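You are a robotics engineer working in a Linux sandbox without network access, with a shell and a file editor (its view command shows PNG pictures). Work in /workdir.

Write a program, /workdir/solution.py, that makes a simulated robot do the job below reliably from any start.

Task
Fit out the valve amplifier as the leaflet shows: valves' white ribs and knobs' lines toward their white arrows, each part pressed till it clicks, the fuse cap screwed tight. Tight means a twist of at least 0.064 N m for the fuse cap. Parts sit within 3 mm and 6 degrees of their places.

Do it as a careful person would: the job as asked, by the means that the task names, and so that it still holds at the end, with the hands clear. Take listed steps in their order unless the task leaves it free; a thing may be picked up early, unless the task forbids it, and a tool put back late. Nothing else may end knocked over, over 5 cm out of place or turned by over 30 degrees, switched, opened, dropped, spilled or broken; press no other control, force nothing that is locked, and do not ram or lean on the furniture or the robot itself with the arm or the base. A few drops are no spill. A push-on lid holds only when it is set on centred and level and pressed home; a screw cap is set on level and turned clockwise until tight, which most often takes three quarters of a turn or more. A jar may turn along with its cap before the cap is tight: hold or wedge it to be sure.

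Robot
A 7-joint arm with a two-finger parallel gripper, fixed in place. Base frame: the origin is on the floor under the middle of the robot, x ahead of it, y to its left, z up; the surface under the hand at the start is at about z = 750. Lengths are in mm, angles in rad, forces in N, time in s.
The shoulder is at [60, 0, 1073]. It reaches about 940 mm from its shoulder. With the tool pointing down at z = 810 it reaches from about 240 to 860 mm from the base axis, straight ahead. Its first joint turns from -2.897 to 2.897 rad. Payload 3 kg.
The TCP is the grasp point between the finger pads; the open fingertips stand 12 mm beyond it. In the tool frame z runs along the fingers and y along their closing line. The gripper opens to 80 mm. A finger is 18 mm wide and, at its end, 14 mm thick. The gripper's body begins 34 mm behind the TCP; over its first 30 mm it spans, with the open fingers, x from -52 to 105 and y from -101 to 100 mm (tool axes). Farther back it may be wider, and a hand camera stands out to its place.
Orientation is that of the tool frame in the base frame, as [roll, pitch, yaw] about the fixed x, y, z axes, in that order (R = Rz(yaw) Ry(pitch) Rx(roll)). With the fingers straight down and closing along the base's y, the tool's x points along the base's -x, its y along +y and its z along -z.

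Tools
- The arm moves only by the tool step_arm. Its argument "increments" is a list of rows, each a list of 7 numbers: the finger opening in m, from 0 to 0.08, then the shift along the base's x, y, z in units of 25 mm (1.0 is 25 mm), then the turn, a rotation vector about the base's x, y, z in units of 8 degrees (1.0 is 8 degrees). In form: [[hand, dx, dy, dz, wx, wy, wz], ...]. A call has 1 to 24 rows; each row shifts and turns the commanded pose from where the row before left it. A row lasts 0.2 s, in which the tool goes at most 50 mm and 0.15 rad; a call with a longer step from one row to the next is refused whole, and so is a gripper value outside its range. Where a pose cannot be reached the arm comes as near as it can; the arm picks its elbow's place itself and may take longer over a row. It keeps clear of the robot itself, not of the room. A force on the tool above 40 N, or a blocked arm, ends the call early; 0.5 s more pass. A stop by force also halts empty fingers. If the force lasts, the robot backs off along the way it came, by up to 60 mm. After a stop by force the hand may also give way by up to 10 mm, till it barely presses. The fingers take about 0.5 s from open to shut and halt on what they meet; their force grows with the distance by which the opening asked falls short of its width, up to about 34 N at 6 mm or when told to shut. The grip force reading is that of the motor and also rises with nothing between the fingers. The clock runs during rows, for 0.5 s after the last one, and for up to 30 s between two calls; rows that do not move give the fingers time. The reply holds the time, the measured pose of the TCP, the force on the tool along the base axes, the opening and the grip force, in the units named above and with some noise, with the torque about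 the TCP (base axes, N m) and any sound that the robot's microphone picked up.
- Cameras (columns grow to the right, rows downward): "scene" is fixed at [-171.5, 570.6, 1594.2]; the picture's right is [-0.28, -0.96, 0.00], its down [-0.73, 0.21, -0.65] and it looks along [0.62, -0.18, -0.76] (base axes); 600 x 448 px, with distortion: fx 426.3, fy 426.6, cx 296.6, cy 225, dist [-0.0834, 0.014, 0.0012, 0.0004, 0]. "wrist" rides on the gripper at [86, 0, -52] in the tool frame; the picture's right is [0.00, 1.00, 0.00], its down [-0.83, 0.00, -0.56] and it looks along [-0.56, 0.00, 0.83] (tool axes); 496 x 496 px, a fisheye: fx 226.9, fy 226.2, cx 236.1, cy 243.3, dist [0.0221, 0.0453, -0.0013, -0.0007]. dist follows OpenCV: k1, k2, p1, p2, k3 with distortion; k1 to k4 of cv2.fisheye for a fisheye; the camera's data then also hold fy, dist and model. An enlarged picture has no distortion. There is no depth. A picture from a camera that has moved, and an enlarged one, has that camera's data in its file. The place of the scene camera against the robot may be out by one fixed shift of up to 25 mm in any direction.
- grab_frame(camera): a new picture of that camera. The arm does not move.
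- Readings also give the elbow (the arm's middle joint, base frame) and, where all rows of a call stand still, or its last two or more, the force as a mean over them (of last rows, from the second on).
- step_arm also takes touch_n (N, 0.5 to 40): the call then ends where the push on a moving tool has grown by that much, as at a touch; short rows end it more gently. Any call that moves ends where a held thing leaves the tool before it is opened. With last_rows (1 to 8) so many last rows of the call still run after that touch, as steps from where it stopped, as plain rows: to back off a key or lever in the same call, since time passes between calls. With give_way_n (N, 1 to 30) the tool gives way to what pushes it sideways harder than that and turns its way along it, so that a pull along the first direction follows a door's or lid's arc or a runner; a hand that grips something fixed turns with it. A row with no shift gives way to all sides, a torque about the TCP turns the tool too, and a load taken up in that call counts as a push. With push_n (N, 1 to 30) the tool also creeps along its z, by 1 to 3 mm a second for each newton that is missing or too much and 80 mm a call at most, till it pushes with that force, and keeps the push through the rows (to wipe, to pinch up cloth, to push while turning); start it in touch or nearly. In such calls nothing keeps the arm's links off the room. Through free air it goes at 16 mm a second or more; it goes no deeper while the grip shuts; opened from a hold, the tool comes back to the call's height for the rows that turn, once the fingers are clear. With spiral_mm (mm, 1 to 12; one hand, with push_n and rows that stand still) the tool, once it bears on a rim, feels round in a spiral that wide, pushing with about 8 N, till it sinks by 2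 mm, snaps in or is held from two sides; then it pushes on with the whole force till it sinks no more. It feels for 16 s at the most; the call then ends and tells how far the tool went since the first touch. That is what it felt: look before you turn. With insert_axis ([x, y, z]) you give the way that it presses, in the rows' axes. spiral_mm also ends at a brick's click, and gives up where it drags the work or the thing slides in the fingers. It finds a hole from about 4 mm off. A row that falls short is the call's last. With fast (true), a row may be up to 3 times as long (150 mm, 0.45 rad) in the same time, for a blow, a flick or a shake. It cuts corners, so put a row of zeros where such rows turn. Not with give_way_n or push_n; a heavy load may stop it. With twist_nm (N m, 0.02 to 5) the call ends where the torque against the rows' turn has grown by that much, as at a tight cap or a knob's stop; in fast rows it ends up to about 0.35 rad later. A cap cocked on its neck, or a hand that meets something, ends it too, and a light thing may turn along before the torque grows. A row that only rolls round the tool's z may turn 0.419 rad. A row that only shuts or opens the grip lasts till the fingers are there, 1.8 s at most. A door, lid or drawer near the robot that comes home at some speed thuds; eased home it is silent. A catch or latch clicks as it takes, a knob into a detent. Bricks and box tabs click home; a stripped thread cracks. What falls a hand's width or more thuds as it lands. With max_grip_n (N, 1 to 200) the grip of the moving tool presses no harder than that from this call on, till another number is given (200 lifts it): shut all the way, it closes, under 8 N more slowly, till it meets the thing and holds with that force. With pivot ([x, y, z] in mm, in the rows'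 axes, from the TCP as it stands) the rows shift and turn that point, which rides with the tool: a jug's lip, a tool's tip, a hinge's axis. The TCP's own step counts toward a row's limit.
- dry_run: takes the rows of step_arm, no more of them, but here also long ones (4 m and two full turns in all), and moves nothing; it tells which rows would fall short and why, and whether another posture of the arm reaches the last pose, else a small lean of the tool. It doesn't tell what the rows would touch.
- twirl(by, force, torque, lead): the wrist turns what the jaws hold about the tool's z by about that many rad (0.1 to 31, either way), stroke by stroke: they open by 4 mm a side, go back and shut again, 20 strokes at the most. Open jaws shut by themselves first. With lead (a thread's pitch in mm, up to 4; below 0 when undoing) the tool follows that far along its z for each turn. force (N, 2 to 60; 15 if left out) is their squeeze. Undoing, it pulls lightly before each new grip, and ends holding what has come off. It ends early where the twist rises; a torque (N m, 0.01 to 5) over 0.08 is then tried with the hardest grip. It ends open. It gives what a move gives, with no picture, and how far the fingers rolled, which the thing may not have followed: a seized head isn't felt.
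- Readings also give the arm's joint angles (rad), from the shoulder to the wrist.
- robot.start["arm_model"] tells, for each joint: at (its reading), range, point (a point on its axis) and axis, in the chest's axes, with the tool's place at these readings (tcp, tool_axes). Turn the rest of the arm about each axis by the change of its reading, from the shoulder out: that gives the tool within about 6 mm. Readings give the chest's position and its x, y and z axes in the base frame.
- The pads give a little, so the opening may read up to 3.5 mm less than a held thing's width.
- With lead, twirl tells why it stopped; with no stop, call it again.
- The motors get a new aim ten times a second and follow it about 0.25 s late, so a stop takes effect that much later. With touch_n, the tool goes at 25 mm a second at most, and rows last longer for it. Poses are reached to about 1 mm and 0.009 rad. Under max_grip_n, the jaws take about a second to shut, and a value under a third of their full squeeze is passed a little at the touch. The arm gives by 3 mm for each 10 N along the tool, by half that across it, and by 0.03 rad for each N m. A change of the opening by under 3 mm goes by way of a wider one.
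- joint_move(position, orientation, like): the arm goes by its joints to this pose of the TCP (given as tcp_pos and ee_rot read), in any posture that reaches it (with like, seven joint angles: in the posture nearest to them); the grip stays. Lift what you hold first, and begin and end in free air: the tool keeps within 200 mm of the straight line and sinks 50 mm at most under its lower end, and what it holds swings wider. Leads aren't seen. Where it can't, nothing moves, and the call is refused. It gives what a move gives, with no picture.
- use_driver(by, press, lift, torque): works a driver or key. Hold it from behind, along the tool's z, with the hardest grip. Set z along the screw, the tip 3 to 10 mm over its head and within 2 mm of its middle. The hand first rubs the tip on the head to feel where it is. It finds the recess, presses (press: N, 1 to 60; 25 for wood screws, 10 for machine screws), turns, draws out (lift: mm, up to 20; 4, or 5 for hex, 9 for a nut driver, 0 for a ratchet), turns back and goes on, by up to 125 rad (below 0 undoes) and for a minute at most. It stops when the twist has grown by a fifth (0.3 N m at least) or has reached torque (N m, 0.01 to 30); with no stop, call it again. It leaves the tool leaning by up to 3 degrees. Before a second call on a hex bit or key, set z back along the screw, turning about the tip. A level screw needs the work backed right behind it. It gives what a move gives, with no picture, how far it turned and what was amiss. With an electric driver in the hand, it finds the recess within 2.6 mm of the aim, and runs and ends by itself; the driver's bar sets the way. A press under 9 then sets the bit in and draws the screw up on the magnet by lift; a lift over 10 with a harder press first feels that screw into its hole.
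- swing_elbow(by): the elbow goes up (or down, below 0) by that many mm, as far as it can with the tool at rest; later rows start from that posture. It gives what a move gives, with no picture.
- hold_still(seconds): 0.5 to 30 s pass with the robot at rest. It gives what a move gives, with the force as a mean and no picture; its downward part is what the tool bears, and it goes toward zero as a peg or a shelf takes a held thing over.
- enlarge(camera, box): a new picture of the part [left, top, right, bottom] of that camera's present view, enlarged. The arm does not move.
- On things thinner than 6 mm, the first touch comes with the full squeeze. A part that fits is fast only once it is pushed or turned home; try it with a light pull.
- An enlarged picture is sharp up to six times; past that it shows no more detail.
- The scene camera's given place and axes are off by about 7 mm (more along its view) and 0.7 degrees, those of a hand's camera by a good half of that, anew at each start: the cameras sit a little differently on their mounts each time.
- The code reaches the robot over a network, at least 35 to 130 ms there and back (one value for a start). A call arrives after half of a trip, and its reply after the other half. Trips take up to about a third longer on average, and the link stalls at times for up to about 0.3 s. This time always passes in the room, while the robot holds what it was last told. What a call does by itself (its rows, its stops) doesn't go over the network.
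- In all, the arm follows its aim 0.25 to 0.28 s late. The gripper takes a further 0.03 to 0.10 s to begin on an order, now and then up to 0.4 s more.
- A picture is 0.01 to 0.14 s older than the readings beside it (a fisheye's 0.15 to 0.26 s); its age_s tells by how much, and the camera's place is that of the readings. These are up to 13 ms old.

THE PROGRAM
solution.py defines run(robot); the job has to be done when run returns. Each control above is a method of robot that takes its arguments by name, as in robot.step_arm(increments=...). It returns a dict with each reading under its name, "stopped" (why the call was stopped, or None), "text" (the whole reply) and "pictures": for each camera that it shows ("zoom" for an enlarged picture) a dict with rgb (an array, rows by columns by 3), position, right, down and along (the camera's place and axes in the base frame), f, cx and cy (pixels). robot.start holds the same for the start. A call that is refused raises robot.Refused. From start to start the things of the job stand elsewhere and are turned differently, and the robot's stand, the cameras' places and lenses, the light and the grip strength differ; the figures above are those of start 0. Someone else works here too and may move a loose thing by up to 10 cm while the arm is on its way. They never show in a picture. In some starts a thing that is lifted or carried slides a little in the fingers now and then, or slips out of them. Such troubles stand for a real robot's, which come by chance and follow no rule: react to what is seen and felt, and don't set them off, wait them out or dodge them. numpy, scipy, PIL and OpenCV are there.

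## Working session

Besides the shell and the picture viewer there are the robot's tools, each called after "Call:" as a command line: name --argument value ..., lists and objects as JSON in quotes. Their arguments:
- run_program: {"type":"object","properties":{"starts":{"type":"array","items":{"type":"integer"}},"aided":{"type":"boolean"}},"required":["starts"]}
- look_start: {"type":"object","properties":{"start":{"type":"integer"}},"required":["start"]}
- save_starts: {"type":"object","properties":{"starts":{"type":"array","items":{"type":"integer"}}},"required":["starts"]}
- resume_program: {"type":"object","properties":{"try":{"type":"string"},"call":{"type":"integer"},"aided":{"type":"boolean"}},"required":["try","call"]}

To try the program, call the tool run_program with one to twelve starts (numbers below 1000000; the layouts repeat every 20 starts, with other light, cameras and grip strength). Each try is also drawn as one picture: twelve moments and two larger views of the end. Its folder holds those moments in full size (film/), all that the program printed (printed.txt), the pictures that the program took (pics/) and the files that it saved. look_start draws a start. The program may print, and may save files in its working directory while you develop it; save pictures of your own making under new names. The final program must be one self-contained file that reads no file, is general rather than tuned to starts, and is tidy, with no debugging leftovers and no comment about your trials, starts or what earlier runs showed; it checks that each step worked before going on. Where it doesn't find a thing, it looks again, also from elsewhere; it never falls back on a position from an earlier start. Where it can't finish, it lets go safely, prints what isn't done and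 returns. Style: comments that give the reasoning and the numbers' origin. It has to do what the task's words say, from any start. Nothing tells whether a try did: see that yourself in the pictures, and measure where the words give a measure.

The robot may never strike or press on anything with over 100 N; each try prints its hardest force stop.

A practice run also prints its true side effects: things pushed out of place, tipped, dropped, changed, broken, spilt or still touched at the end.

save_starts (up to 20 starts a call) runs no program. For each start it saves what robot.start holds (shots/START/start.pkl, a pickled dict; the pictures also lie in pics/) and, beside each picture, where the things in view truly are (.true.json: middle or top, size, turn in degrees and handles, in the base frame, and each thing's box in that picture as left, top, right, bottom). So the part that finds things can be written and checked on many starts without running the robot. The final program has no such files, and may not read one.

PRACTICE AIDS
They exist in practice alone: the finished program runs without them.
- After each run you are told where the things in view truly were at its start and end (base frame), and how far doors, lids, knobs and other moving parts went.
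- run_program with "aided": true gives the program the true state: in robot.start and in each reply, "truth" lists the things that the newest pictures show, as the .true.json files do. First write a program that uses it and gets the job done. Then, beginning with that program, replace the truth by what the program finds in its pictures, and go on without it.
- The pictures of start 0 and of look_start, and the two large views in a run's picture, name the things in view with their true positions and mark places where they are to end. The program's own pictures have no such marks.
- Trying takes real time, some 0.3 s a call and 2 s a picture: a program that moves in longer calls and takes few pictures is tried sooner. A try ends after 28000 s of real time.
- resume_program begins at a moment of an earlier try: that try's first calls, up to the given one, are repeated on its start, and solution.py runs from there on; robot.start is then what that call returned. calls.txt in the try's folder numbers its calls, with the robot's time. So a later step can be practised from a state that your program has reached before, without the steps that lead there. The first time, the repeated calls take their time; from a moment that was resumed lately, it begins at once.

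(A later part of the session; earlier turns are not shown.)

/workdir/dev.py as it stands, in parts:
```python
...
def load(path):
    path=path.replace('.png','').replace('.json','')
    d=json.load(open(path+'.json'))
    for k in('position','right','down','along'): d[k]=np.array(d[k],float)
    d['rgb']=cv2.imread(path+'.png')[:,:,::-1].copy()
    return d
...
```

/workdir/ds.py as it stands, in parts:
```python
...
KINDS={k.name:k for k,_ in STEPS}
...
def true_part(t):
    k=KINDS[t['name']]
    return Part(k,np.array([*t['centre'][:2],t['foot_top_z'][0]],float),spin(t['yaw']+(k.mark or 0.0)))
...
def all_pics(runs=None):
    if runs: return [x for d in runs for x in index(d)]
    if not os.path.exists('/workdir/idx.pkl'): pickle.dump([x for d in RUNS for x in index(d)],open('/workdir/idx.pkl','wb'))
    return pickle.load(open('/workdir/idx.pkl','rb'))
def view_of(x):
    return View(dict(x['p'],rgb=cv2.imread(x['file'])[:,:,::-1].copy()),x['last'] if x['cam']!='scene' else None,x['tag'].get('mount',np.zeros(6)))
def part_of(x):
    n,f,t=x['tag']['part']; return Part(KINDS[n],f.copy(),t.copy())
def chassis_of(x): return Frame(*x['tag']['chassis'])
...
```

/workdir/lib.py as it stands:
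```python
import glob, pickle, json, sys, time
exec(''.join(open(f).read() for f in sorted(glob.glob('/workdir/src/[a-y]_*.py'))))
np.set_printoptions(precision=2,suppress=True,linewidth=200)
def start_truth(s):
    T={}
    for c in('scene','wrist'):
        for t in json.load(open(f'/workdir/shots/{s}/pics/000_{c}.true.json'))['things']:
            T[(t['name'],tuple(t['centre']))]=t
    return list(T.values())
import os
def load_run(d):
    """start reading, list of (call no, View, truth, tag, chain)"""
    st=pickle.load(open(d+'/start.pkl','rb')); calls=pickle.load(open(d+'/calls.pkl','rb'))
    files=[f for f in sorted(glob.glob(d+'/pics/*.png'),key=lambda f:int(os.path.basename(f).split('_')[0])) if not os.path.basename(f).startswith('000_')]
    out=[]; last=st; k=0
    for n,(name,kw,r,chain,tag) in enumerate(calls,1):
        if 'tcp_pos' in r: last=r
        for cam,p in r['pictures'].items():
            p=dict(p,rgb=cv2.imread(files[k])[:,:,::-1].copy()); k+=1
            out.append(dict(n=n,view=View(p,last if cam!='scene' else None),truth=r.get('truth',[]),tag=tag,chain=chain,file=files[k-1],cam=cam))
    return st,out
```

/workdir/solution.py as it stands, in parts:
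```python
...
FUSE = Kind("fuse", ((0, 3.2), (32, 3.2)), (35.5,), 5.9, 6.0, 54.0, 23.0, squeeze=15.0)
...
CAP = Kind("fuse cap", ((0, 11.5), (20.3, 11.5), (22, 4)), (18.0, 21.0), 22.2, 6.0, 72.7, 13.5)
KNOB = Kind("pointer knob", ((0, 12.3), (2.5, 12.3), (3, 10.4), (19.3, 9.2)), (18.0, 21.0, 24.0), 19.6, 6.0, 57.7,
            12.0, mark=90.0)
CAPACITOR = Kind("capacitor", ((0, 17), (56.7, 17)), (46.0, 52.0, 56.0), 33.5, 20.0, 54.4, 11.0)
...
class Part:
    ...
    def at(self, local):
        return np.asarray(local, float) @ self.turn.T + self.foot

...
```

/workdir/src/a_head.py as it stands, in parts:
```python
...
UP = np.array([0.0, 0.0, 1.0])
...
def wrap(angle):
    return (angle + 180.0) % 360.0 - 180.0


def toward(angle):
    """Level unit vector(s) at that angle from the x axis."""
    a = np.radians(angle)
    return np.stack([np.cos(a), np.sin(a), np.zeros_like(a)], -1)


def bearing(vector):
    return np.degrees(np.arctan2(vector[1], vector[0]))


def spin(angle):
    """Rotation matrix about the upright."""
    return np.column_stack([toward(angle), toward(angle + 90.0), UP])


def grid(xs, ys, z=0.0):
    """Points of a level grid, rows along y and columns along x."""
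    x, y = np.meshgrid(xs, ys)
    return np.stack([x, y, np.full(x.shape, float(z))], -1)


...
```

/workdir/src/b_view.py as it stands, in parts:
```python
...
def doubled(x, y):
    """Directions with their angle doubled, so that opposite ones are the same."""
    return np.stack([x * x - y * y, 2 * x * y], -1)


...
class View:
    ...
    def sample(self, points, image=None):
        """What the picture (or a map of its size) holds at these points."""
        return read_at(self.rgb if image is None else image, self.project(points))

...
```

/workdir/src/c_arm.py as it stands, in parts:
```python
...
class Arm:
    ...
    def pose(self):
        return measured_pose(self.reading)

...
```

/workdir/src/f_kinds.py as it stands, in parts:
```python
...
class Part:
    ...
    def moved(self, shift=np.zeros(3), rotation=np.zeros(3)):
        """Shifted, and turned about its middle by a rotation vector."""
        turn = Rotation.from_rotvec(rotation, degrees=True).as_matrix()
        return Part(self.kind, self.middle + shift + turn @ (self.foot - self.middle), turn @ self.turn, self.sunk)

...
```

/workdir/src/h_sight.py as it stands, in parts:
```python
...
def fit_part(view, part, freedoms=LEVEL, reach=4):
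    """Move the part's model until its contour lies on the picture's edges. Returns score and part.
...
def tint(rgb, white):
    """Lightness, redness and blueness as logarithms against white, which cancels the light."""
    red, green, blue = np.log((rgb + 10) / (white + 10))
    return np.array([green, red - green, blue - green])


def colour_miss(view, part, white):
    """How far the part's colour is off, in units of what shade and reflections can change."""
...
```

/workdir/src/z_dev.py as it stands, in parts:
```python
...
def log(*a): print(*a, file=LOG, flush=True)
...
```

View /tmp/m.png

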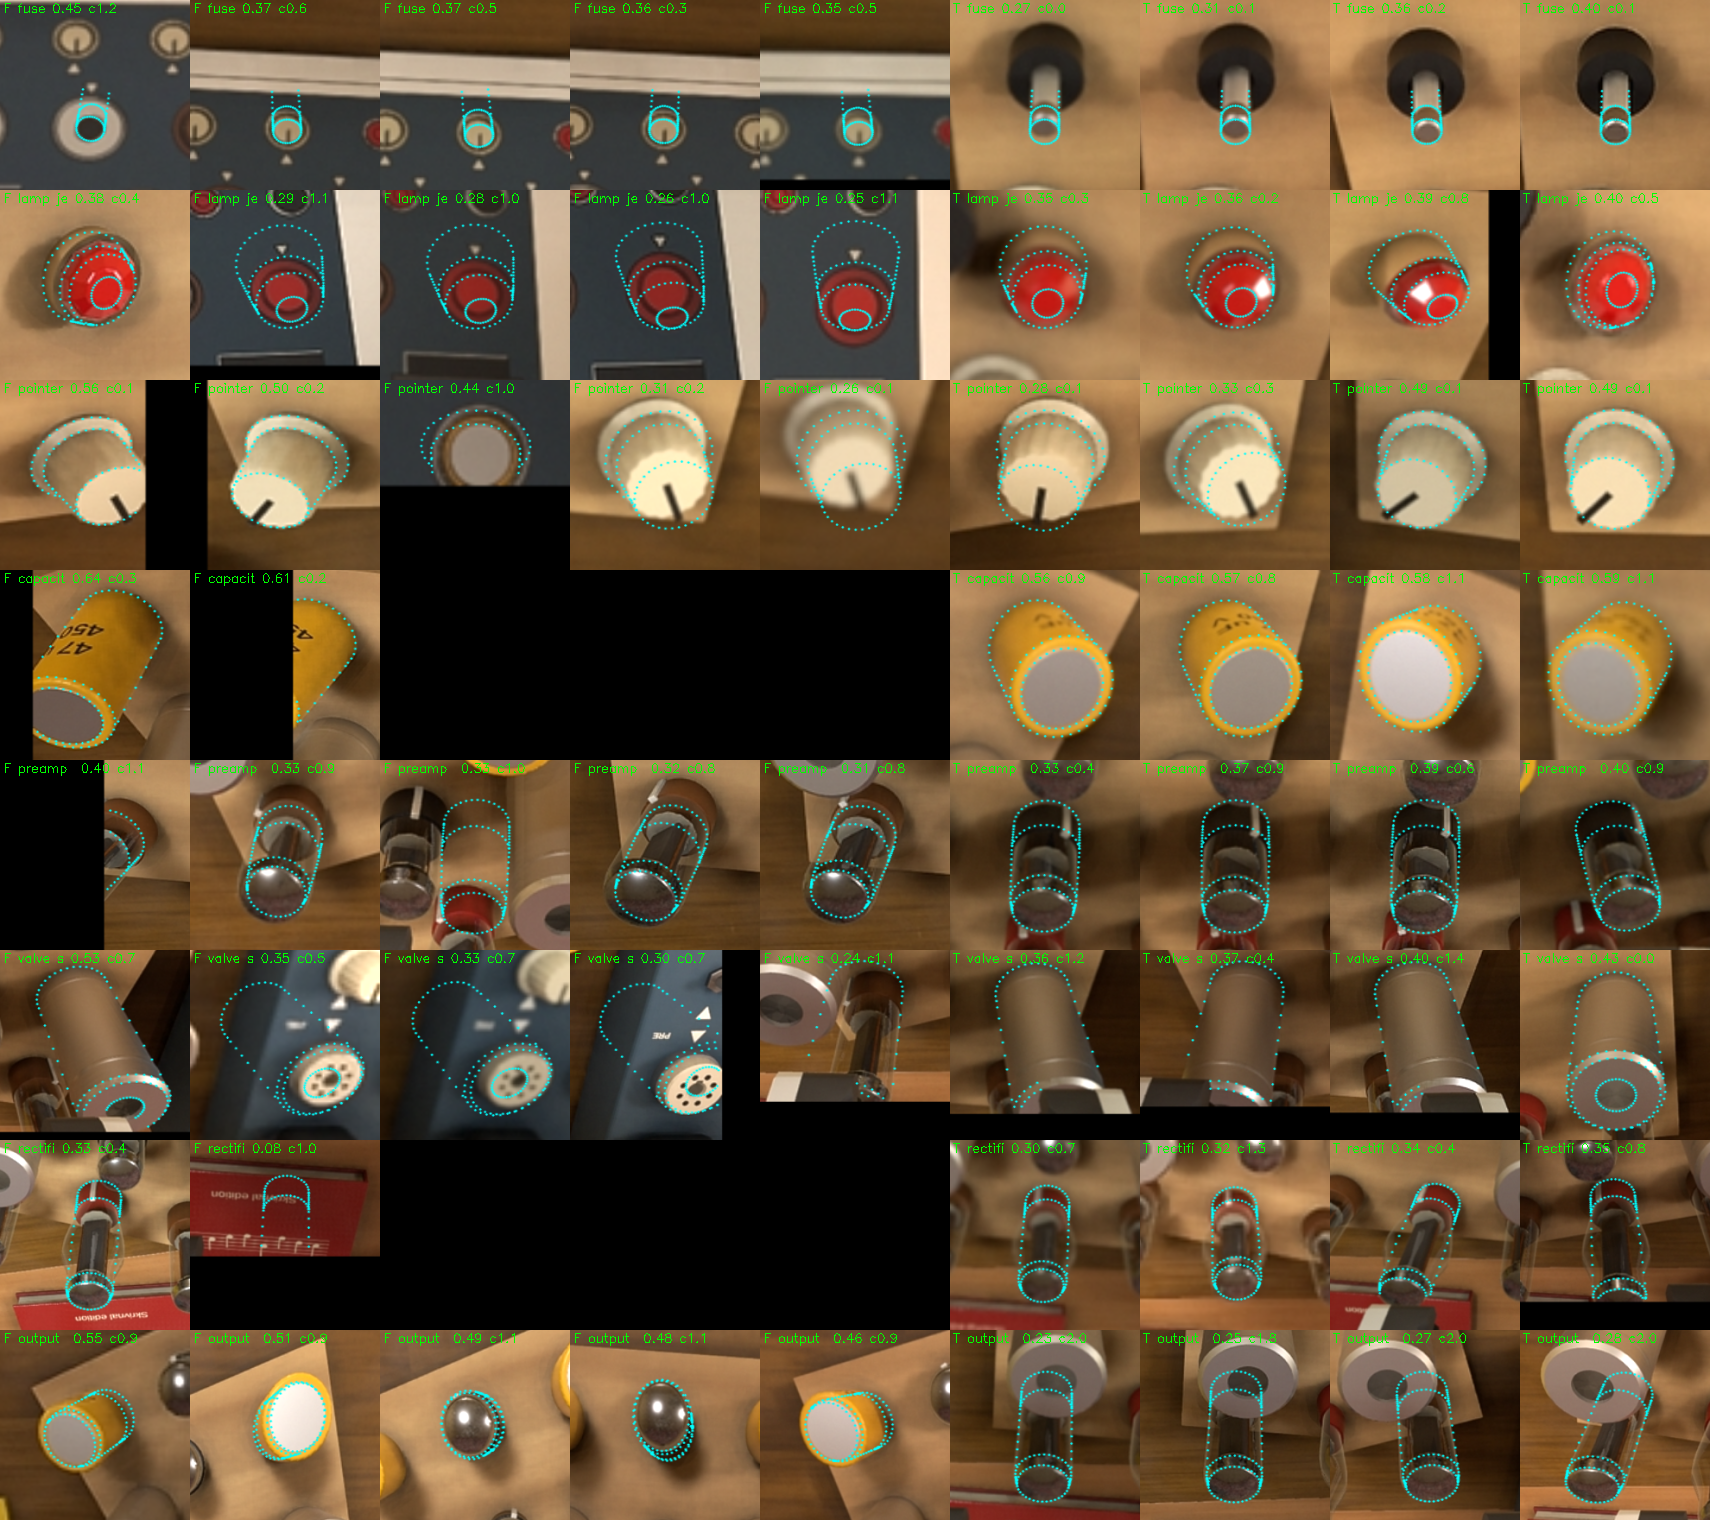

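```bash
cd /workdir && cat >> src/h_sight.py <<'E'


def read_rib(view, part):
    """The angle of a valve's white rib from the model's mark, or None if it doesn't show."""
    facing = bearing((view.centre - part.foot) @ part.turn)
    angles = facing + np.arange(-100.0, 100.1, 0.5)
    # The rib is a bar 3 mm (11 degrees) wide; its outline is centred on its own middle, at radius 15.6.
    points = 15.6 * toward(angles) + np.arange(18.0, 29.0)[:, None, None] * UP
    blue = np.log(np.median(view.sample(part.at(points))[..., 2], 0) + 10)
    bar = ndimage.uniform_filter1d(blue, 12)
    lead = np.minimum(bar[36:-36] - bar[:-72], bar[36:-36] - bar[72:])    # against 18 degrees to each side
    peak = lead.argmax() + 36
    if lead.max() < 0.35:
        return None
    near = slice(peak - 30, peak + 31)
    weight = np.clip((blue[near] - blue[peak]) / lead.max() + 0.7, 0, 0.4)
    return wrap(weight @ angles[near] / weight.sum())


def read_line(view, part):
    """The angle of the black line on a knob from the model's mark, or None if it doesn't show."""
    span = np.arange(-8.0, 8.01, 0.1)
    points = grid(span, span, 19.4)
    points = points[np.linalg.norm(points[..., :2], axis=-1) < 7.8]    # the flutes begin at 8.5
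    light = view.sample(part.at(points)).mean(-1)
    weight = np.clip(0.7 - light / np.median(light), 0, 0.3)
    if weight.sum() < 0.3 * 300:    # its 7 square mm make 700 samples
        return None
    middle = weight @ points / weight.sum()
    along = bearing(weight @ doubled(*(points - middle).T[:2])) / 2
    return wrap(along if toward(along) @ middle > 0 else along + 180)


def with_mark(view, part):
    """The part turned so that its mark lies where the picture has it, or None."""
    angle = 0.0 if part.kind.mark is None else (read_line if part.kind is KNOB else read_rib)(view, part)
    return None if angle is None else part.moved(rotation=angle * part.turn[:, 2])
E
cat > m1.py <<'E'
from ds import *
P=all_pics(); white=pickle.load(open('white.pkl','rb'))
def placed(x):
    p=part_of(x)
    if x['what']!='done': p.foot[2]+=chassis_of(x).origin[2]-750
    if p.kind is FUSE: p.sunk={'hand':-1,'done':24}.get(x['what'],11.6)
    if x['what']=='done' and p.kind is CAPACITOR: p.sunk=12
    if x['what']=='done' and p.kind is CAP: p.foot[2]-=3.7
    return p
if __name__=='__main__':
  for name in sys.argv[1:]:
    name=[k for k in KINDS if k.startswith(name) and (name!='fuse' or k=='fuse')][0]
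    for what in('loc','pre','hand','done'):
        R=[]
        for x in [x for x in P if x['what']==what and x['tag']['part'][0]==name]:
            v=view_of(x); p=placed(x); T=[t for t in x['truth'] if t['name']==name and np.linalg.norm(t['centre']-p.middle)<3.5]
            if not T and p.kind is not CAP: continue
            sc,q=fit_part(v,p); cm=colour_miss(v,q,white[x['run']]); m=with_mark(v,q); e=np.nan
            if m is not None and p.kind.mark is not None: e=wrap(bearing(m.turn[:,0])-T[0]['yaw']-p.kind.mark)
            R.append([sc,cm,*((q.foot-p.foot)@spin(v.pose[3]))[:2],e])
        R=np.array(R); e=R[:,4][np.isfinite(R[:,4])]
        print(f'{name:16s}{what:5s}{len(R):4d} score',np.percentile(R[:,0],[0,10,50]),'col',np.percentile(R[:,1],[50,100]),'xy',R[:,2:4].mean(0),R[:,2:4].std(0),'max %.1f'%np.abs(R[:,2:4]).max(),
              ('mark %d: %.1f±%.1f max %.1f'%(len(e),e.mean(),e.std(),np.abs(e).max())) if len(e) else '',flush=True)
E
(python3 m1.py fuse lamp "fuse cap" pointer capac > /tmp/a.txt 2>&1 & python3 m1.py valve preamp output rect > /tmp/b.txt 2>&1; wait); cat /tmp/a.txt /tmp/b.txt
python3 - <<'E'
from ds import *
P=all_pics(); white=pickle.load(open('white.pkl','rb'))
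for pat in(((44,17),(56.6,15)),((55.6,16.3),(56.6,14.6))):
  C=[]
  for x in [x for x in P if x['what'] in('tray','loc','pre')]:
    for t in x['truth']:
        if t['name']=='capacitor' and t['centre'][2]<810 and (x['what']=='tray' or x['tag']['part'][0]=='capacitor' and np.linalg.norm(part_of(x).middle-t['centre'])<4):
            v=view_of(x); _,p=fit_part(v,true_part(t)); a=bearing((v.centre-p.foot)@p.turn)+np.linspace(-50,50,9)
            pts=np.vstack([r*toward(a)+h*UP for h,r in np.linspace(*pat,4)]); C.append(tint(np.median(v.sample(p.at(pts)),0),white[x['run']]))
  print(pat,np.percentile(C,[0,50,100],axis=0).T.tolist().__repr__()[:0],np.percentile(C,[0,50,100],axis=0).T)
E
```

```text
fuse            loc    12 score [0.45 0.46 0.53] col [2.39 2.57] xy [-5.73  0.03] [2.35 0.61] max 7.5 
fuse            pre    17 score [0.47 0.48 0.52] col [0.17 0.27] xy [-0.27  0.16] [0.53 0.54] max 1.5 
fuse            hand   34 score [0.3  0.35 0.41] col [0.51 0.91] xy [0.09 0.26] [1.11 0.57] max 5.2 
fuse            done   14 score [0.51 0.52 0.55] col [1.6  1.82] xy [-0.73  0.1 ] [0.72 0.35] max 1.7 
lamp jewel      loc    10 score [0.42 0.43 0.45] col [0.21 0.38] xy [-0.1  -0.01] [0.68 0.79] max 1.2 
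lamp jewel      pre    14 score [0.36 0.39 0.44] col [0.48 1.23] xy [-0.1   0.06] [0.53 0.69] max 1.1 
lamp jewel      hand   26 score [0.27 0.49 0.52] col [0.51 1.07] xy [0.04 0.1 ] [0.79 0.54] max 1.7 
lamp jewel      done   13 score [0.4  0.42 0.44] col [1.03 1.37] xy [-0.74  0.05] [0.47 0.3 ] max 1.4 
fuse cap        loc     9 score [0.67 0.67 0.69] col [0.23 0.32] xy [-0.04  0.41] [0.65 0.61] max 1.2 
fuse cap        pre    12 score [0.55 0.56 0.61] col [0.21 0.4 ] xy [-0.13  0.51] [0.52 0.6 ] max 1.4 
fuse cap        hand   24 score [0.3  0.38 0.53] col [0.69 0.94] xy [ 0.11 -0.11] [0.76 0.72] max 1.8 
fuse cap        done   12 score [0.46 0.48 0.5 ] col [1.17 1.51] xy [-0.24  0.8 ] [0.38 0.54] max 2.0 
pointer knob    loc    37 score [0.5  0.52 0.53] col [0.22 0.42] xy [-0.1  -0.07] [0.47 0.61] max 1.3 mark 37: -0.1±0.4 max 0.8
pointer knob    pre    52 score [0.36 0.4  0.43] col [0.3  0.87] xy [-0.02  0.15] [0.5  0.55] max 1.4 mark 52: 6.3±21.5 max 111.2
pointer knob    hand  104 score [0.23 0.33 0.39] col [0.84 2.06] xy [0.09 0.04] [0.66 0.54] max 1.8 mark 104: -2.5±28.5 max 165.1
pointer knob    done   52 score [0.27 0.37 0.4 ] col [0.22 1.81] xy [-0.79  0.1 ] [0.58 0.21] max 2.8 mark 52: -12.8±44.5 max 117.1
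capacitor       loc    20 score [0.6  0.61 0.63] col [0.43 0.55] xy [-0.01 -0.04] [0.57 0.62] max 1.2 
capacitor       pre    27 score [0.53 0.58 0.6 ] col [0.27 0.67] xy [0.09 0.06] [0.54 0.54] max 1.2 
capacitor       hand   52 score [0.49 0.53 0.57] col [0.48 0.94] xy [-0.08  0.03] [0.71 0.64] max 1.8 
capacitor       done   26 score [0.49 0.54 0.58] col [0.27 0.76] xy [0.17 0.23] [1.02 0.42] max 2.6 
valve shield    loc    17 score [0.42 0.45 0.53] col [0.13 0.25] xy [-0.23 -0.11] [0.59 0.63] max 1.2 
valve shield    pre    25 score [0.46 0.48 0.52] col [0.13 0.36] xy [0.01 0.13] [0.56 0.62] max 1.3 
valve shield    hand   50 score [0.4  0.45 0.51] col [0.28 0.61] xy [0.12 0.02] [0.7 0.6] max 1.3 
valve shield    done   24 score [0.56 0.58 0.6 ] col [0.23 0.62] xy [-0.12  0.25] [0.54 0.26] max 1.2 
preamp valve    loc    18 score [0.41 0.43 0.46] col [0.25 0.53] xy [-0.46 -0.3 ] [0.65 0.86] max 1.6 mark 18: -0.4±1.2 max 2.9
preamp valve    pre    26 score [0.41 0.42 0.44] col [0.25 0.79] xy [-0.2   0.11] [0.46 0.77] max 1.5 mark 26: -0.5±0.7 max 1.8
preamp valve    hand   52 score [0.34 0.4  0.42] col [0.83 1.56] xy [ 0.08 -0.06] [0.68 0.65] max 2.3 mark 52: 0.3±1.3 max 4.9
preamp valve    done   26 score [0.41 0.42 0.45] col [1.68 1.98] xy [-0.69  0.42] [0.57 0.36] max 1.7 mark 26: 0.4±0.9 max 1.6
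output valve    loc    16 score [0.34 0.38 0.4 ] col [0.14 0.39] xy [0.09 0.34] [0.59 0.73] max 1.4 mark 16: 1.9±2.2 max 7.5
output valve    pre    24 score [0.37 0.38 0.4 ] col [0.23 0.65] xy [0.16 0.09] [0.54 0.53] max 1.1 mark 24: -0.5±1.2 max 3.3
output valve    hand   48 score [0.31 0.41 0.46] col [0.38 0.59] xy [0.2  0.13] [0.56 0.65] max 1.7 mark 48: -0.2±0.9 max 2.1
output valve    done   24 score [0.44 0.46 0.48] col [0.78 1.03] xy [-0.87  0.24] [0.45 0.36] max 1.6 mark 24: 0.5±26.1 max 114.8
rectifier valve loc     8 score [0.36 0.36 0.37] col [0.16 0.26] xy [0.26 0.23] [0.49 0.56] max 1.3 mark 8: 1.2±0.9 max 2.2
rectifier valve pre    12 score [0.33 0.35 0.38] col [0.23 0.36] xy [-0.15  0.17] [0.79 0.52] max 1.3 mark 12: -0.2±0.5 max 1.1
rectifier valve hand   24 score [0.3  0.34 0.4 ] col [0.82 1.09] xy [0.04 0.03] [0.65 0.67] max 1.6 mark 24: -0.9±2.3 max 5.1
rectifier valve done   12 score [0.37 0.39 0.41] col [1.29 1.56] xy [-0.15  0.24] [0.64 0.24] max 1.4 mark 12: -0.3±0.6 max 2.0
((44, 17), (56.6, 15))  [[-0.61 -0.3  -0.09]
 [ 0.17  0.24  0.29]
 [-1.65 -1.29 -0.63]]
((55.6, 16.3), (56.6, 14.6))  [[-0.59 -0.16 -0.05]
 [ 0.16  0.2   0.28]
 [-1.35 -1.12 -0.59]]
```

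```bash
cd /workdir; ls; ls src; wc -l src/*; cat build.sh; cat src/a_head.py src/b_view.py
```

```text
__pycache__
ba1.py
base.py
build.sh
c1.py
col.py
d1.py
d2.py
dev.py
ds.py
h1.py
idx.pkl
lib.py
m1.py
meas1.py
meas2.py
meas3.py
meas4.py
mont.py
pics
runs
sh.sh
shots
solution.py
src
start0
t1.py
t2.py
t3.py
t4.py
t5.py
v1.py
white.pkl
xbase.py
a_head.py
b_view.py
c_arm.py
d_chassis.py
e_leaflet.py
f_kinds.py
g_plan.py
h_sight.py
j_job.py
z_dev.py
zz_aided.py
zz_survey.py
  114 src/a_head.py
  133 src/b_view.py
  114 src/c_arm.py
  139 src/d_chassis.py
   71 src/e_leaflet.py
  121 src/f_kinds.py
  127 src/g_plan.py
  167 src/h_sight.py
  208 src/j_job.py
   31 src/z_dev.py
   90 src/zz_aided.py
   27 src/zz_survey.py
 1342 total
#!/bin/bash
# build.sh [tail]: without a tail, the final program
cd /workdir; cat src/[a-y]_*.py > solution.py
if [ -n "$1" ]; then cat src/z_dev.py src/zz_$1.py >> solution.py; fi
python3 -m py_compile solution.py && wc -l solution.py
"""Fits out the valve amplifier in the leaflet's order.

Lengths are in mm, angles in degrees and forces in N unless a name says otherwise.
"""
from dataclasses import dataclass, field
from itertools import product

import cv2
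import numpy as np
from scipy import ndimage
from scipy.optimize import least_squares
from scipy.spatial.transform import Rotation

UP = np.array([0.0, 0.0, 1.0])


class Trouble(Exception):
    """A step did not work; the message says what was seen or felt."""


# ---------------------------------------------------------------- geometry

def unit(vector):
    return vector / np.maximum(np.linalg.norm(vector, axis=-1, keepdims=True), 1e-9)


def wrap(angle):
    return (angle + 180.0) % 360.0 - 180.0


def toward(angle):
    """Level unit vector(s) at that angle from the x axis."""
    a = np.radians(angle)
    return np.stack([np.cos(a), np.sin(a), np.zeros_like(a)], -1)


def bearing(vector):
    return np.degrees(np.arctan2(vector[1], vector[0]))


def spin(angle):
    """Rotation matrix about the upright."""
    return np.column_stack([toward(angle), toward(angle + 90.0), UP])


def grid(xs, ys, z=0.0):
    """Points of a level grid, rows along y and columns along x."""
    x, y = np.meshgrid(xs, ys)
    return np.stack([x, y, np.full(x.shape, float(z))], -1)


@dataclass
class Frame:
    """The place of a thing that stands on the table: origin and turn about the upright."""
    origin: np.ndarray
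    yaw: float

    def world(self, local):
        return np.asarray(local, float) @ spin(self.yaw).T + self.origin

    def local(self, points):
        return (np.asarray(points, float) - self.origin) @ spin(self.yaw)


# A tool pose is [x, y, z, heading, tilt, roll]. With tilt and roll zero the fingers point
# down and the hand camera looks along the heading. Tilt leans the hand about its closing
# line, top toward the camera's side; roll leans it the other way.
FINGERS_DOWN = np.diag([-1.0, 1.0, -1.0])
# The last joint leaves headings from about 119 degrees right of the arm's own direction to
# 200 left of it; some 15 are kept spare because the arm picks its elbow's place itself.
HEADING_RANGE = (-105.0, 185.0)


def pose_at(point, heading, tilt=0.0, roll=0.0):
    """A pose whose heading is counted on the turn that the last joint really makes."""
    middle = bearing(point) + np.mean(HEADING_RANGE)
    return np.array([*point, middle + wrap(heading - middle), tilt, roll], float)


def axes(pose):
    """The tool's axes as columns."""
    angles = np.asarray(pose)[..., 3:] * [1, -1, 1]
    return Rotation.from_euler("ZYX", angles, degrees=True).as_matrix() @ FINGERS_DOWN


def pose_from(point, tool_axes):
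    heading, pitch, roll = Rotation.from_matrix(tool_axes @ FINGERS_DOWN).as_euler("ZYX", degrees=True)
    return pose_at(point, heading, -pitch, roll)


def shifted(pose, by):
    return pose + np.r_[by, 0.0, 0.0, 0.0]


def between(start, end, step, turn):
    """Poses after start up to end, at most step mm and turn degrees apart."""
    change = end - start
    count = max(np.linalg.norm(change[:3]) / step,
                (abs(change[3]) + np.hypot(change[4], change[5])) / turn)
    shares = np.linspace(0, 1, int(np.ceil(count - 1e-9)) + 1)[1:]
    return [start + share * change for share in shares]


# From the arm model: the wrist's middle lies 207 behind the TCP and 88 toward the shoulder,
# and at most 719 from the shoulder. 705 keeps the elbow from locking straight.
SHOULDER = np.array([60.0, 0.0, 1073.0])


def in_reach(pose):
    along = axes(pose)[:, 2]
    flange = pose[:3] - 207 * along - SHOULDER
    wrist = flange - 88 * unit(flange - (flange @ along) * along)
    turned = pose[3] - bearing(pose)
    return 250 < np.linalg.norm(wrist) < 705 and HEADING_RANGE[0] <= turned <= HEADING_RANGE[1]


# ---------------------------------------------------------------- the hand's shape

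def hand_boxes(opening):
    """Boxes that enclose the hand, as (low corner, high corner) in tool axes.

    The spans are the robot's data; the split into boxes was measured in scene pictures.
    """
    boxes = [((-21, -102, -115), (21, 102, -34)),    # body
             ((-52, -18, -88), (-21, 18, -42)),      # plug on its back
             ((21, -17, -100), (108, 17, -46)),      # camera and bracket
             ((-50, -50, -300), (50, 50, -108))]     # wrist
    half = opening / 2
    for inner, outer, back, front in ((0, 15, -6, 12), (0, 21, -16, -6), (3, 27, -34, -16)):
        boxes.append(((-10, half + inner, back), (10, half + outer, front)))
        boxes.append(((-10, -half - outer, back), (10, -half - inner, front)))
    return np.array(boxes, float)


def corners(box):
    return np.array(list(product(*np.transpose(box))))


# ---------------------------------------------------------------- pictures

def measured_pose(reading):
    turn = Rotation.from_euler("xyz", reading["ee_rot"]).as_matrix()
    return pose_from(np.array(reading["tcp_pos"], float), turn)


def read_at(image, pixels):
    """Interpolated values of an image at an array of (column, row)."""
    flat = np.clip(pixels, -5, 2000).astype(np.float32).reshape(-1, 2)
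    # remap takes at most 32767 columns, so the pixels go in as rows of 1024.
    rows = np.pad(flat, ((0, -len(flat) % 1024), (0, 0))).reshape(-1, 1024, 2)
    values = cv2.remap(image, rows, None, cv2.INTER_LINEAR, borderMode=cv2.BORDER_REPLICATE)
    return values.reshape(-1, *image.shape[2:])[:len(flat)].reshape(pixels.shape[:-1] + image.shape[2:])


def doubled(x, y):
    """Directions with their angle doubled, so that opposite ones are the same."""
    return np.stack([x * x - y * y, 2 * x * y], -1)


def edge_map(rgb, blur):
    """The doubled direction across the edge at each pixel, times a strength from 0 to 1.

    A step of a quarter in brightness gives about half the strength, whatever the light.
    """
    image = cv2.GaussianBlur(np.log(rgb + 10), (0, 0), blur)
    x, y = (cv2.Sobel(image, -1, *order, scale=blur / 8) for order in ((1, 0), (0, 1)))
    size = np.sqrt((x * x + y * y).sum(-1, keepdims=True))
    return doubled(x, y).sum(-2) / ((size + 1e-4) * (size + 0.12))


class View:
    """A picture and the geometry to project points of the room into it."""

    def __init__(self, picture, reading=None, mount=np.zeros(6)):
        self.picture = picture
        self.rgb = np.asarray(picture["rgb"], np.float32)
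        self.pose = None if reading is None else measured_pose(reading)
        self.opening = None if reading is None else reading["opening"]
        self.edge_maps = {}
        self.remount(mount)

    def remount(self, mount):
        """Apply how the camera really sits: a shift and a rotation vector in its own axes."""
        given = np.array([self.picture[k] for k in ("right", "down", "along")], float)
        self.centre = np.asarray(self.picture["position"], float) + mount[:3] @ given
        self.axes = Rotation.from_rotvec(mount[3:]).as_matrix() @ given

    def project(self, points):
        picture = self.picture
        x, y, z = np.moveaxis((np.asarray(points, float) - self.centre) @ self.axes.T, -1, 0)
        if picture.get("model") == "fisheye":
            radius = np.maximum(np.hypot(x, y), 1e-9)
            theta = np.arctan2(radius, z)
            bent = theta * np.polyval([*picture["dist"][::-1], 1.0], np.minimum(theta, 1.4) ** 2)
            x, y = x * bent / radius, y * bent / radius
        else:
            x, y = x / np.maximum(z, 1e-3), y / np.maximum(z, 1e-3)
            if picture.get("dist") is not None:
                k1, k2, p1, p2, k3 = picture["dist"]
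                r2 = np.minimum(x * x + y * y, 1.5)
                gain = np.polyval([k3, k2, k1, 1.0], r2)
                x, y = (x * gain + 2 * p1 * x * y + p2 * (r2 + 2 * x * x),
                        y * gain + 2 * p2 * x * y + p1 * (r2 + 2 * y * y))
        return np.stack([picture["cx"] + picture["f"] * x,
                         picture["cy"] + (picture.get("fy") or picture["f"]) * y], -1)

    def sample(self, points, image=None):
        """What the picture (or a map of its size) holds at these points."""
        return read_at(self.rgb if image is None else image, self.project(points))

    def scale(self, point):
        """The size of a pixel at this point."""
        side = np.cross(point - self.centre, self.axes[1])
        return 1.0 / np.linalg.norm(self.project(point + unit(side)) - self.project(point))

    def edges(self, blur):
        """The edge map for a blur in pixels, taken in steps of a half octave so that maps get reused."""
        blur = 2 ** (round(2 * np.log2(max(blur, 1.0))) / 2)
        if blur not in self.edge_maps:
            self.edge_maps[blur] = edge_map(self.rgb, blur)
        return self.edge_maps[blur]

    def shows(self, points):
        """Which points lie in the picture and not behind the hand."""
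        points = np.asarray(points, float)
        pixels = self.project(points)
        height, width = self.rgb.shape[:2]
        seen = ((pixels > 2) & (pixels < [width - 3, height - 3])).all(-1)
        if self.picture.get("model") == "fisheye":   # its picture ends in a circle
            seen &= np.linalg.norm(pixels - [self.picture["cx"], self.picture["cy"]], axis=-1) < 0.53 * width
        if self.pose is not None:
            tool = axes(self.pose)
            eye = (self.centre - self.pose[:3]) @ tool
            rays = (points - self.centre) @ tool + 1e-9
            for low, high in np.delete(hand_boxes(self.opening), [1, 2, 3], 0):
                near, far = (low - eye) / rays, (high - eye) / rays
                enter, leave = np.minimum(near, far).max(-1), np.maximum(near, far).min(-1)
                seen &= (enter > leave) | (enter > 1) | (leave < 0)
        return seen


def blueness(rgb):
    return np.log((rgb[..., 2] + 8) / (rgb[..., 0] + 8))


def lightness(rgb):
    return np.log(rgb.mean(-1) + 8)
```

```bash
cd /workdir; cat src/c_arm.py src/d_chassis.py
```

```text
# ---------------------------------------------------------------- the arm

class Dropped(Trouble):
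    """The held part has left the fingers."""


class Arm:
    """Moves the tool by absolute poses and takes pictures with the hand camera."""

    # The arm gives 0.3 mm/N along the tool by its data; with the pads it measures about 0.5.
    GIVE = 0.5

    def __init__(self, robot):
        self.robot = robot
        self.reading = robot.start
        self.aim = self.pose            # the commanded pose, which rows are counted from
        self.jaws = min(robot.start["opening"], 80.0)
        self.mount = np.zeros(6)        # how the hand camera really sits, see View.remount
        self.sounds = ""

    @property
    def pose(self):
        return measured_pose(self.reading)

    @property
    def force(self):
        return np.array(self.reading.get("mean force", self.reading["contact_force"]), float)

    @property
    def opening(self):
        return self.reading["opening"]

    def note(self, reading):
        self.reading = reading
        self.sounds += " ".join(line for line in reading["text"].splitlines() if "heard" in line)

    def follow(self, poses, rest=0, **guards):
        """One row for each pose, then rest rows at rest. Returns why it stopped, or None."""
        poses = list(poses)
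        poses += [poses[-1] if poses else self.aim] * rest
        for first in range(0, len(poses), 24):
            start, rows = self.aim, []
            for pose in poses[first:first + 24]:
                turn = Rotation.from_matrix(axes(pose) @ axes(self.aim).T).as_rotvec(degrees=True)
                rows.append([self.jaws / 1000, *((pose - self.aim)[:3] / 25).tolist(), *(turn / 8).tolist()])
                self.aim = pose.copy()
            self.note(self.robot.step_arm(increments=rows, **guards))
            why = self.reading["stopped"] or ("out of reach" if "out of reach" in self.reading["text"] else None)
            if why and "row's line" in why and np.allclose(start[3:], self.aim[3:]):
                # After a touch the commanded pose lies on the line, as far along as the tool got.
                along = unit((self.aim - start)[:3])
                self.aim = shifted(self.aim, along * ((self.pose - self.aim)[:3] @ along))
            elif why:
                self.aim = self.pose
            elif "push_n" in guards:
                self.aim = shifted(self.pose, -self.GIVE * self.force[2] * UP)
            if why:
                return why
        return None

    def move(self, *goals, step=45.0, turn=8.4, rest=0, **guards):
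        """Straight from goal to goal; the last row of each leg is halved to round it off less."""
        poses, last = [], self.aim
        for goal in goals:
            leg = between(last, goal, step, turn)
            if len(leg) > 1 and step > 20:
                leg.insert(-1, (leg[-2] + 2 * leg[-1]) / 3)
            poses, last = poses + leg, goal
        return self.follow(poses, rest, **guards)

    def trim(self, goal, point=np.zeros(3), within=0.6):
        """Bring a point (tool axes) over its place in the goal pose; joint friction leaves 1-2 mm."""
        for _ in range(3):
            error = self.pose[:3] + axes(self.pose) @ point - goal[:3] - axes(goal) @ point
            if np.linalg.norm(error[:2]) < within:
                break
            self.aim = shifted(goal, 0.7 * error)   # a full correction tends to overshoot
            self.move(goal, rest=1)

    def grip(self, opening, force=None):
        self.jaws = float(np.clip(opening, 0, 80))
        self.follow([], rest=2, **({"max_grip_n": force} if force else {}))

    def picture(self, camera="wrist"):
        picture = self.robot.grab_frame(camera=camera)["pictures"][camera]
        return View(picture, self.reading, self.mount) if camera == "wrist" else View(picture)

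    def zoom(self, points):
        """An enlarged picture from the hand camera that takes in these points."""
        start = self.robot.start
        lens = View(start["pictures"]["wrist"], start, self.mount)
        # Carry the points back to the start pose, for which the camera's data are at hand.
        in_tool = (np.reshape(points, (-1, 3)) - self.pose[:3]) @ axes(self.pose)
        pixels = lens.project(in_tool @ axes(lens.pose).T + lens.pose[:3])
        size = lens.rgb.shape[0] - 1
        half = np.clip(np.ptp(pixels, axis=0).max() / 2, size / 12, size * 0.3)   # sharp up to 6 times
        middle = np.clip((pixels.min(0) + pixels.max(0)) / 2, half, size - half)
        box = [int(v) for v in np.r_[middle - half, middle + half]]
        return View(self.robot.enlarge(camera="wrist", box=box)["pictures"]["zoom"], self.reading, self.mount)


CAMERA = np.array([86.0, 0.0, -52.0])   # the hand camera in tool axes


def looking_at(point, distance, heading, tilt=0.0, slant=34.0):
    """The pose whose camera sees the point from that distance, slant degrees off the tool's z.

    34 degrees is the middle of the picture.
    """
    pose = pose_at(point, heading, tilt)
    ray = np.array([-np.sin(np.radians(slant)), 0.0, np.cos(np.radians(slant))])
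    return pose_at(point - axes(pose) @ (CAMERA + distance * ray), heading, tilt)


# ---------------------------------------------------------------- the chassis

# Its frame lies on the table under its middle, u to the right and v to the back as seen from
# the front. The measures come from calibrated close pictures and from touching.
TABLE_Z = 750.0          # as given; the calibration measures it
DECK = 53.5
SOCKET_TOP = 69.5
SOCKETS = np.array([[u, -4.0, SOCKET_TOP] for u in (-128, -64, 0, 64, 128)])
PIN_HOLES = 8.73 * toward(22.5 + 45.0 * np.arange(8))     # eight dark dots in each white socket
HOLDER, PILOT = (-136.0, -61.0), (-88.0, -61.0)
SHAFTS = [(u, -61.0) for u in (-34.0, 20.0, 74.0, 128.0)]
CUPS = [(-34.0, 54.0), (34.0, 54.0)]
TRANSFORMERS = [((-154, 34), (-80, 80)), ((89, 34), (150, 80))]


def turned_match(image, seen, draw, yaws, scale):
    """Correlate a drawing, turned to each yaw, with a top view. Returns score, pixel, yaw.

    draw(points) gives the drawing's value and weight at points of its own frame.
    """
    reach = np.arange(-204.0, 204.1, scale)
    seen = seen.astype(np.float32)
    image = np.where(seen > 0, image - np.median(image[seen > 0]), 0).astype(np.float32)
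    best = (-1.0, None, None)
    for yaw in yaws:
        value, weight = (a.astype(np.float32) for a in draw(grid(reach, reach) @ spin(yaw)))

        def total(picture, kernel):
            return cv2.filter2D(picture, -1, kernel, borderType=cv2.BORDER_CONSTANT)

        count = np.maximum(total(seen, weight), 1.0)
        mean_i, mean_t = total(image, weight) / count, total(seen, weight * value) / count
        spread_i = np.maximum(total(image ** 2, weight) / count - mean_i ** 2, 0) + 0.01
        spread_t = np.maximum(total(seen, weight * value ** 2) / count - mean_t ** 2, 0) + 0.01
        score = (total(image, weight * value) / count - mean_i * mean_t) / np.sqrt(spread_i * spread_t)
        score *= np.sqrt(count / weight.sum())     # a half-hidden match counts for less
        pixel = np.unravel_index(score.argmax(), score.shape)
        if score[pixel] > best[0]:
            best = (float(score[pixel]), pixel, yaw)
    return best


def draw_deck(points):
    u, v = np.abs(points[..., 0]), np.abs(points[..., 1])
    return (u < 160) & (v < 85), (u < 180) & (v < 105)


def draw_fittings(points):
    def near(places, radius):
        return np.any([np.linalg.norm(points[..., :2] - p[:2], axis=-1) < radius for p in places], 0)
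    value = near(SOCKETS, 16) - 0.4 * near(np.array(CUPS), 19)
    return value, near(SOCKETS, 27) | near(np.array(CUPS), 30) | near(-np.array(CUPS), 30)


def spot_chassis(view):
    """Score and rough frame of the one large blue rectangle within the arm's reach."""
    points = grid(np.arange(-400.0, 1000, 6), np.arange(-1000.0, 1000, 6), TABLE_Z + DECK)
    seen = view.shows(points) & (np.linalg.norm(points - view.centre, axis=-1) < 1500)
    if seen.sum() < 1000:
        return 0.0, None
    # The deck is 0.3 to 0.45 bluer than the whitest things in view, grey metal about 0.1.
    light = lightness(view.rgb)
    blue = blueness(cv2.GaussianBlur(view.rgb, (0, 0), 1.0))
    blue -= np.median(blue[light > np.percentile(light, 97)])
    blue = view.sample(points, np.clip((blue - 0.15) / 0.2, 0, 1))
    score, pixel, yaw = turned_match(blue, seen, draw_deck, range(0, 180, 10), 6.0)
    origin = points[pixel] - DECK * UP
    return score, Frame(origin, yaw if toward(yaw + 90) @ origin > 0 else yaw - 180)


def find_sockets(view, rough):
    """Score and frame from the row of white sockets; the dark cups tell back from front."""
    span = np.arange(-260.0, 260, 2)
    points = rough.world(grid(span, span, SOCKET_TOP))
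    light = view.sample(points, cv2.GaussianBlur(lightness(view.rgb), (0, 0), 0.8))
    yaws = np.r_[np.arange(-20, 21, 2), np.arange(160, 201, 2)]
    score, pixel, yaw = turned_match(light, view.shows(points), draw_fittings, yaws, 2.0)
    return score, Frame(points[pixel] - SOCKET_TOP * UP, wrap(rough.yaw + yaw))


def pin_holes(view, chassis, sockets, search):
    """(point in the chassis frame, pixel) of the pin holes seen in these sockets."""
    scale, found = 0.25, []
    span = np.arange(-13.0, 13.01, scale)
    patch = grid(span, span)
    radius = np.linalg.norm(patch, axis=-1)
    dots = np.min(np.linalg.norm(patch[:, :, None] - PIN_HOLES, axis=-1), -1) < 1.6
    drawing = ndimage.gaussian_filter(np.where(radius < 4, 0.4, 1.0 - dots), 0.4 / scale).astype(np.float32)
    span = np.arange(-13.0 - search, 13.01 + search, scale)
    for socket in sockets:
        local = socket + grid(span, span)
        points = chassis.world(local)
        if not view.shows(chassis.world(socket)):
            continue
        grey = view.sample(points).mean(-1)
        match = cv2.matchTemplate(grey, drawing, cv2.TM_CCOEFF_NORMED, mask=(radius < 13).astype(np.float32))
        _, score, _, (column, row) = cv2.minMaxLoc(np.nan_to_num(match, posinf=0, neginf=0))
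        if score < 0.6:
            continue
        middle = local[row + len(drawing) // 2, column + len(drawing) // 2]
        for hole in PIN_HOLES:
            place = middle + hole
            for _ in range(3):   # the middle of the darkness within 2.9 mm, the gap to the next hole
                inside = np.linalg.norm(local - place, axis=-1) < 2.9
                white, black = np.percentile(grey[inside], 85), grey[inside].min()
                weight = np.maximum(0.75 * white + 0.25 * black - grey[inside], 0) + 1e-6
                place = weight @ local[inside] / weight.sum()
            if black < 0.75 * white and view.shows(chassis.world(place)):
                found.append((socket + hole, view.project(chassis.world(place))))
    return found


def fit_chassis(sightings, chassis, mount, calibrate):
    """Fit the chassis frame (with calibrate also its height and the camera's mount) to pin holes.

    sightings holds (view, pin holes). Returns frame, mount and the typical miss in mm.
    """
    sightings = [(view, *map(np.array, zip(*holes))) for view, holes in sightings if holes]
    start = np.r_[chassis.origin[:2], chassis.yaw, chassis.origin[2], mount]
    free = 10 if calibrate else 3

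    def unpack(values):
        full = np.r_[values, start[free:]]
        return Frame(full[[0, 1, 3]], full[2]), full[4:]

    def misses(values):
        frame, trial = unpack(values)
        out = []
        for view, local, pixels in sightings:
            view.remount(trial)
            points = frame.world(local)
            mm_per_pixel = (points - view.centre) @ view.axes[2] / view.picture["f"]
            out.append((view.project(points) - pixels) * mm_per_pixel[:, None])
        return np.concatenate(out).ravel()

    values = least_squares(misses, start[:free], loss="soft_l1", f_scale=0.15, x_scale="jac").x
    return *unpack(values), float(np.median(np.abs(misses(values))))
```

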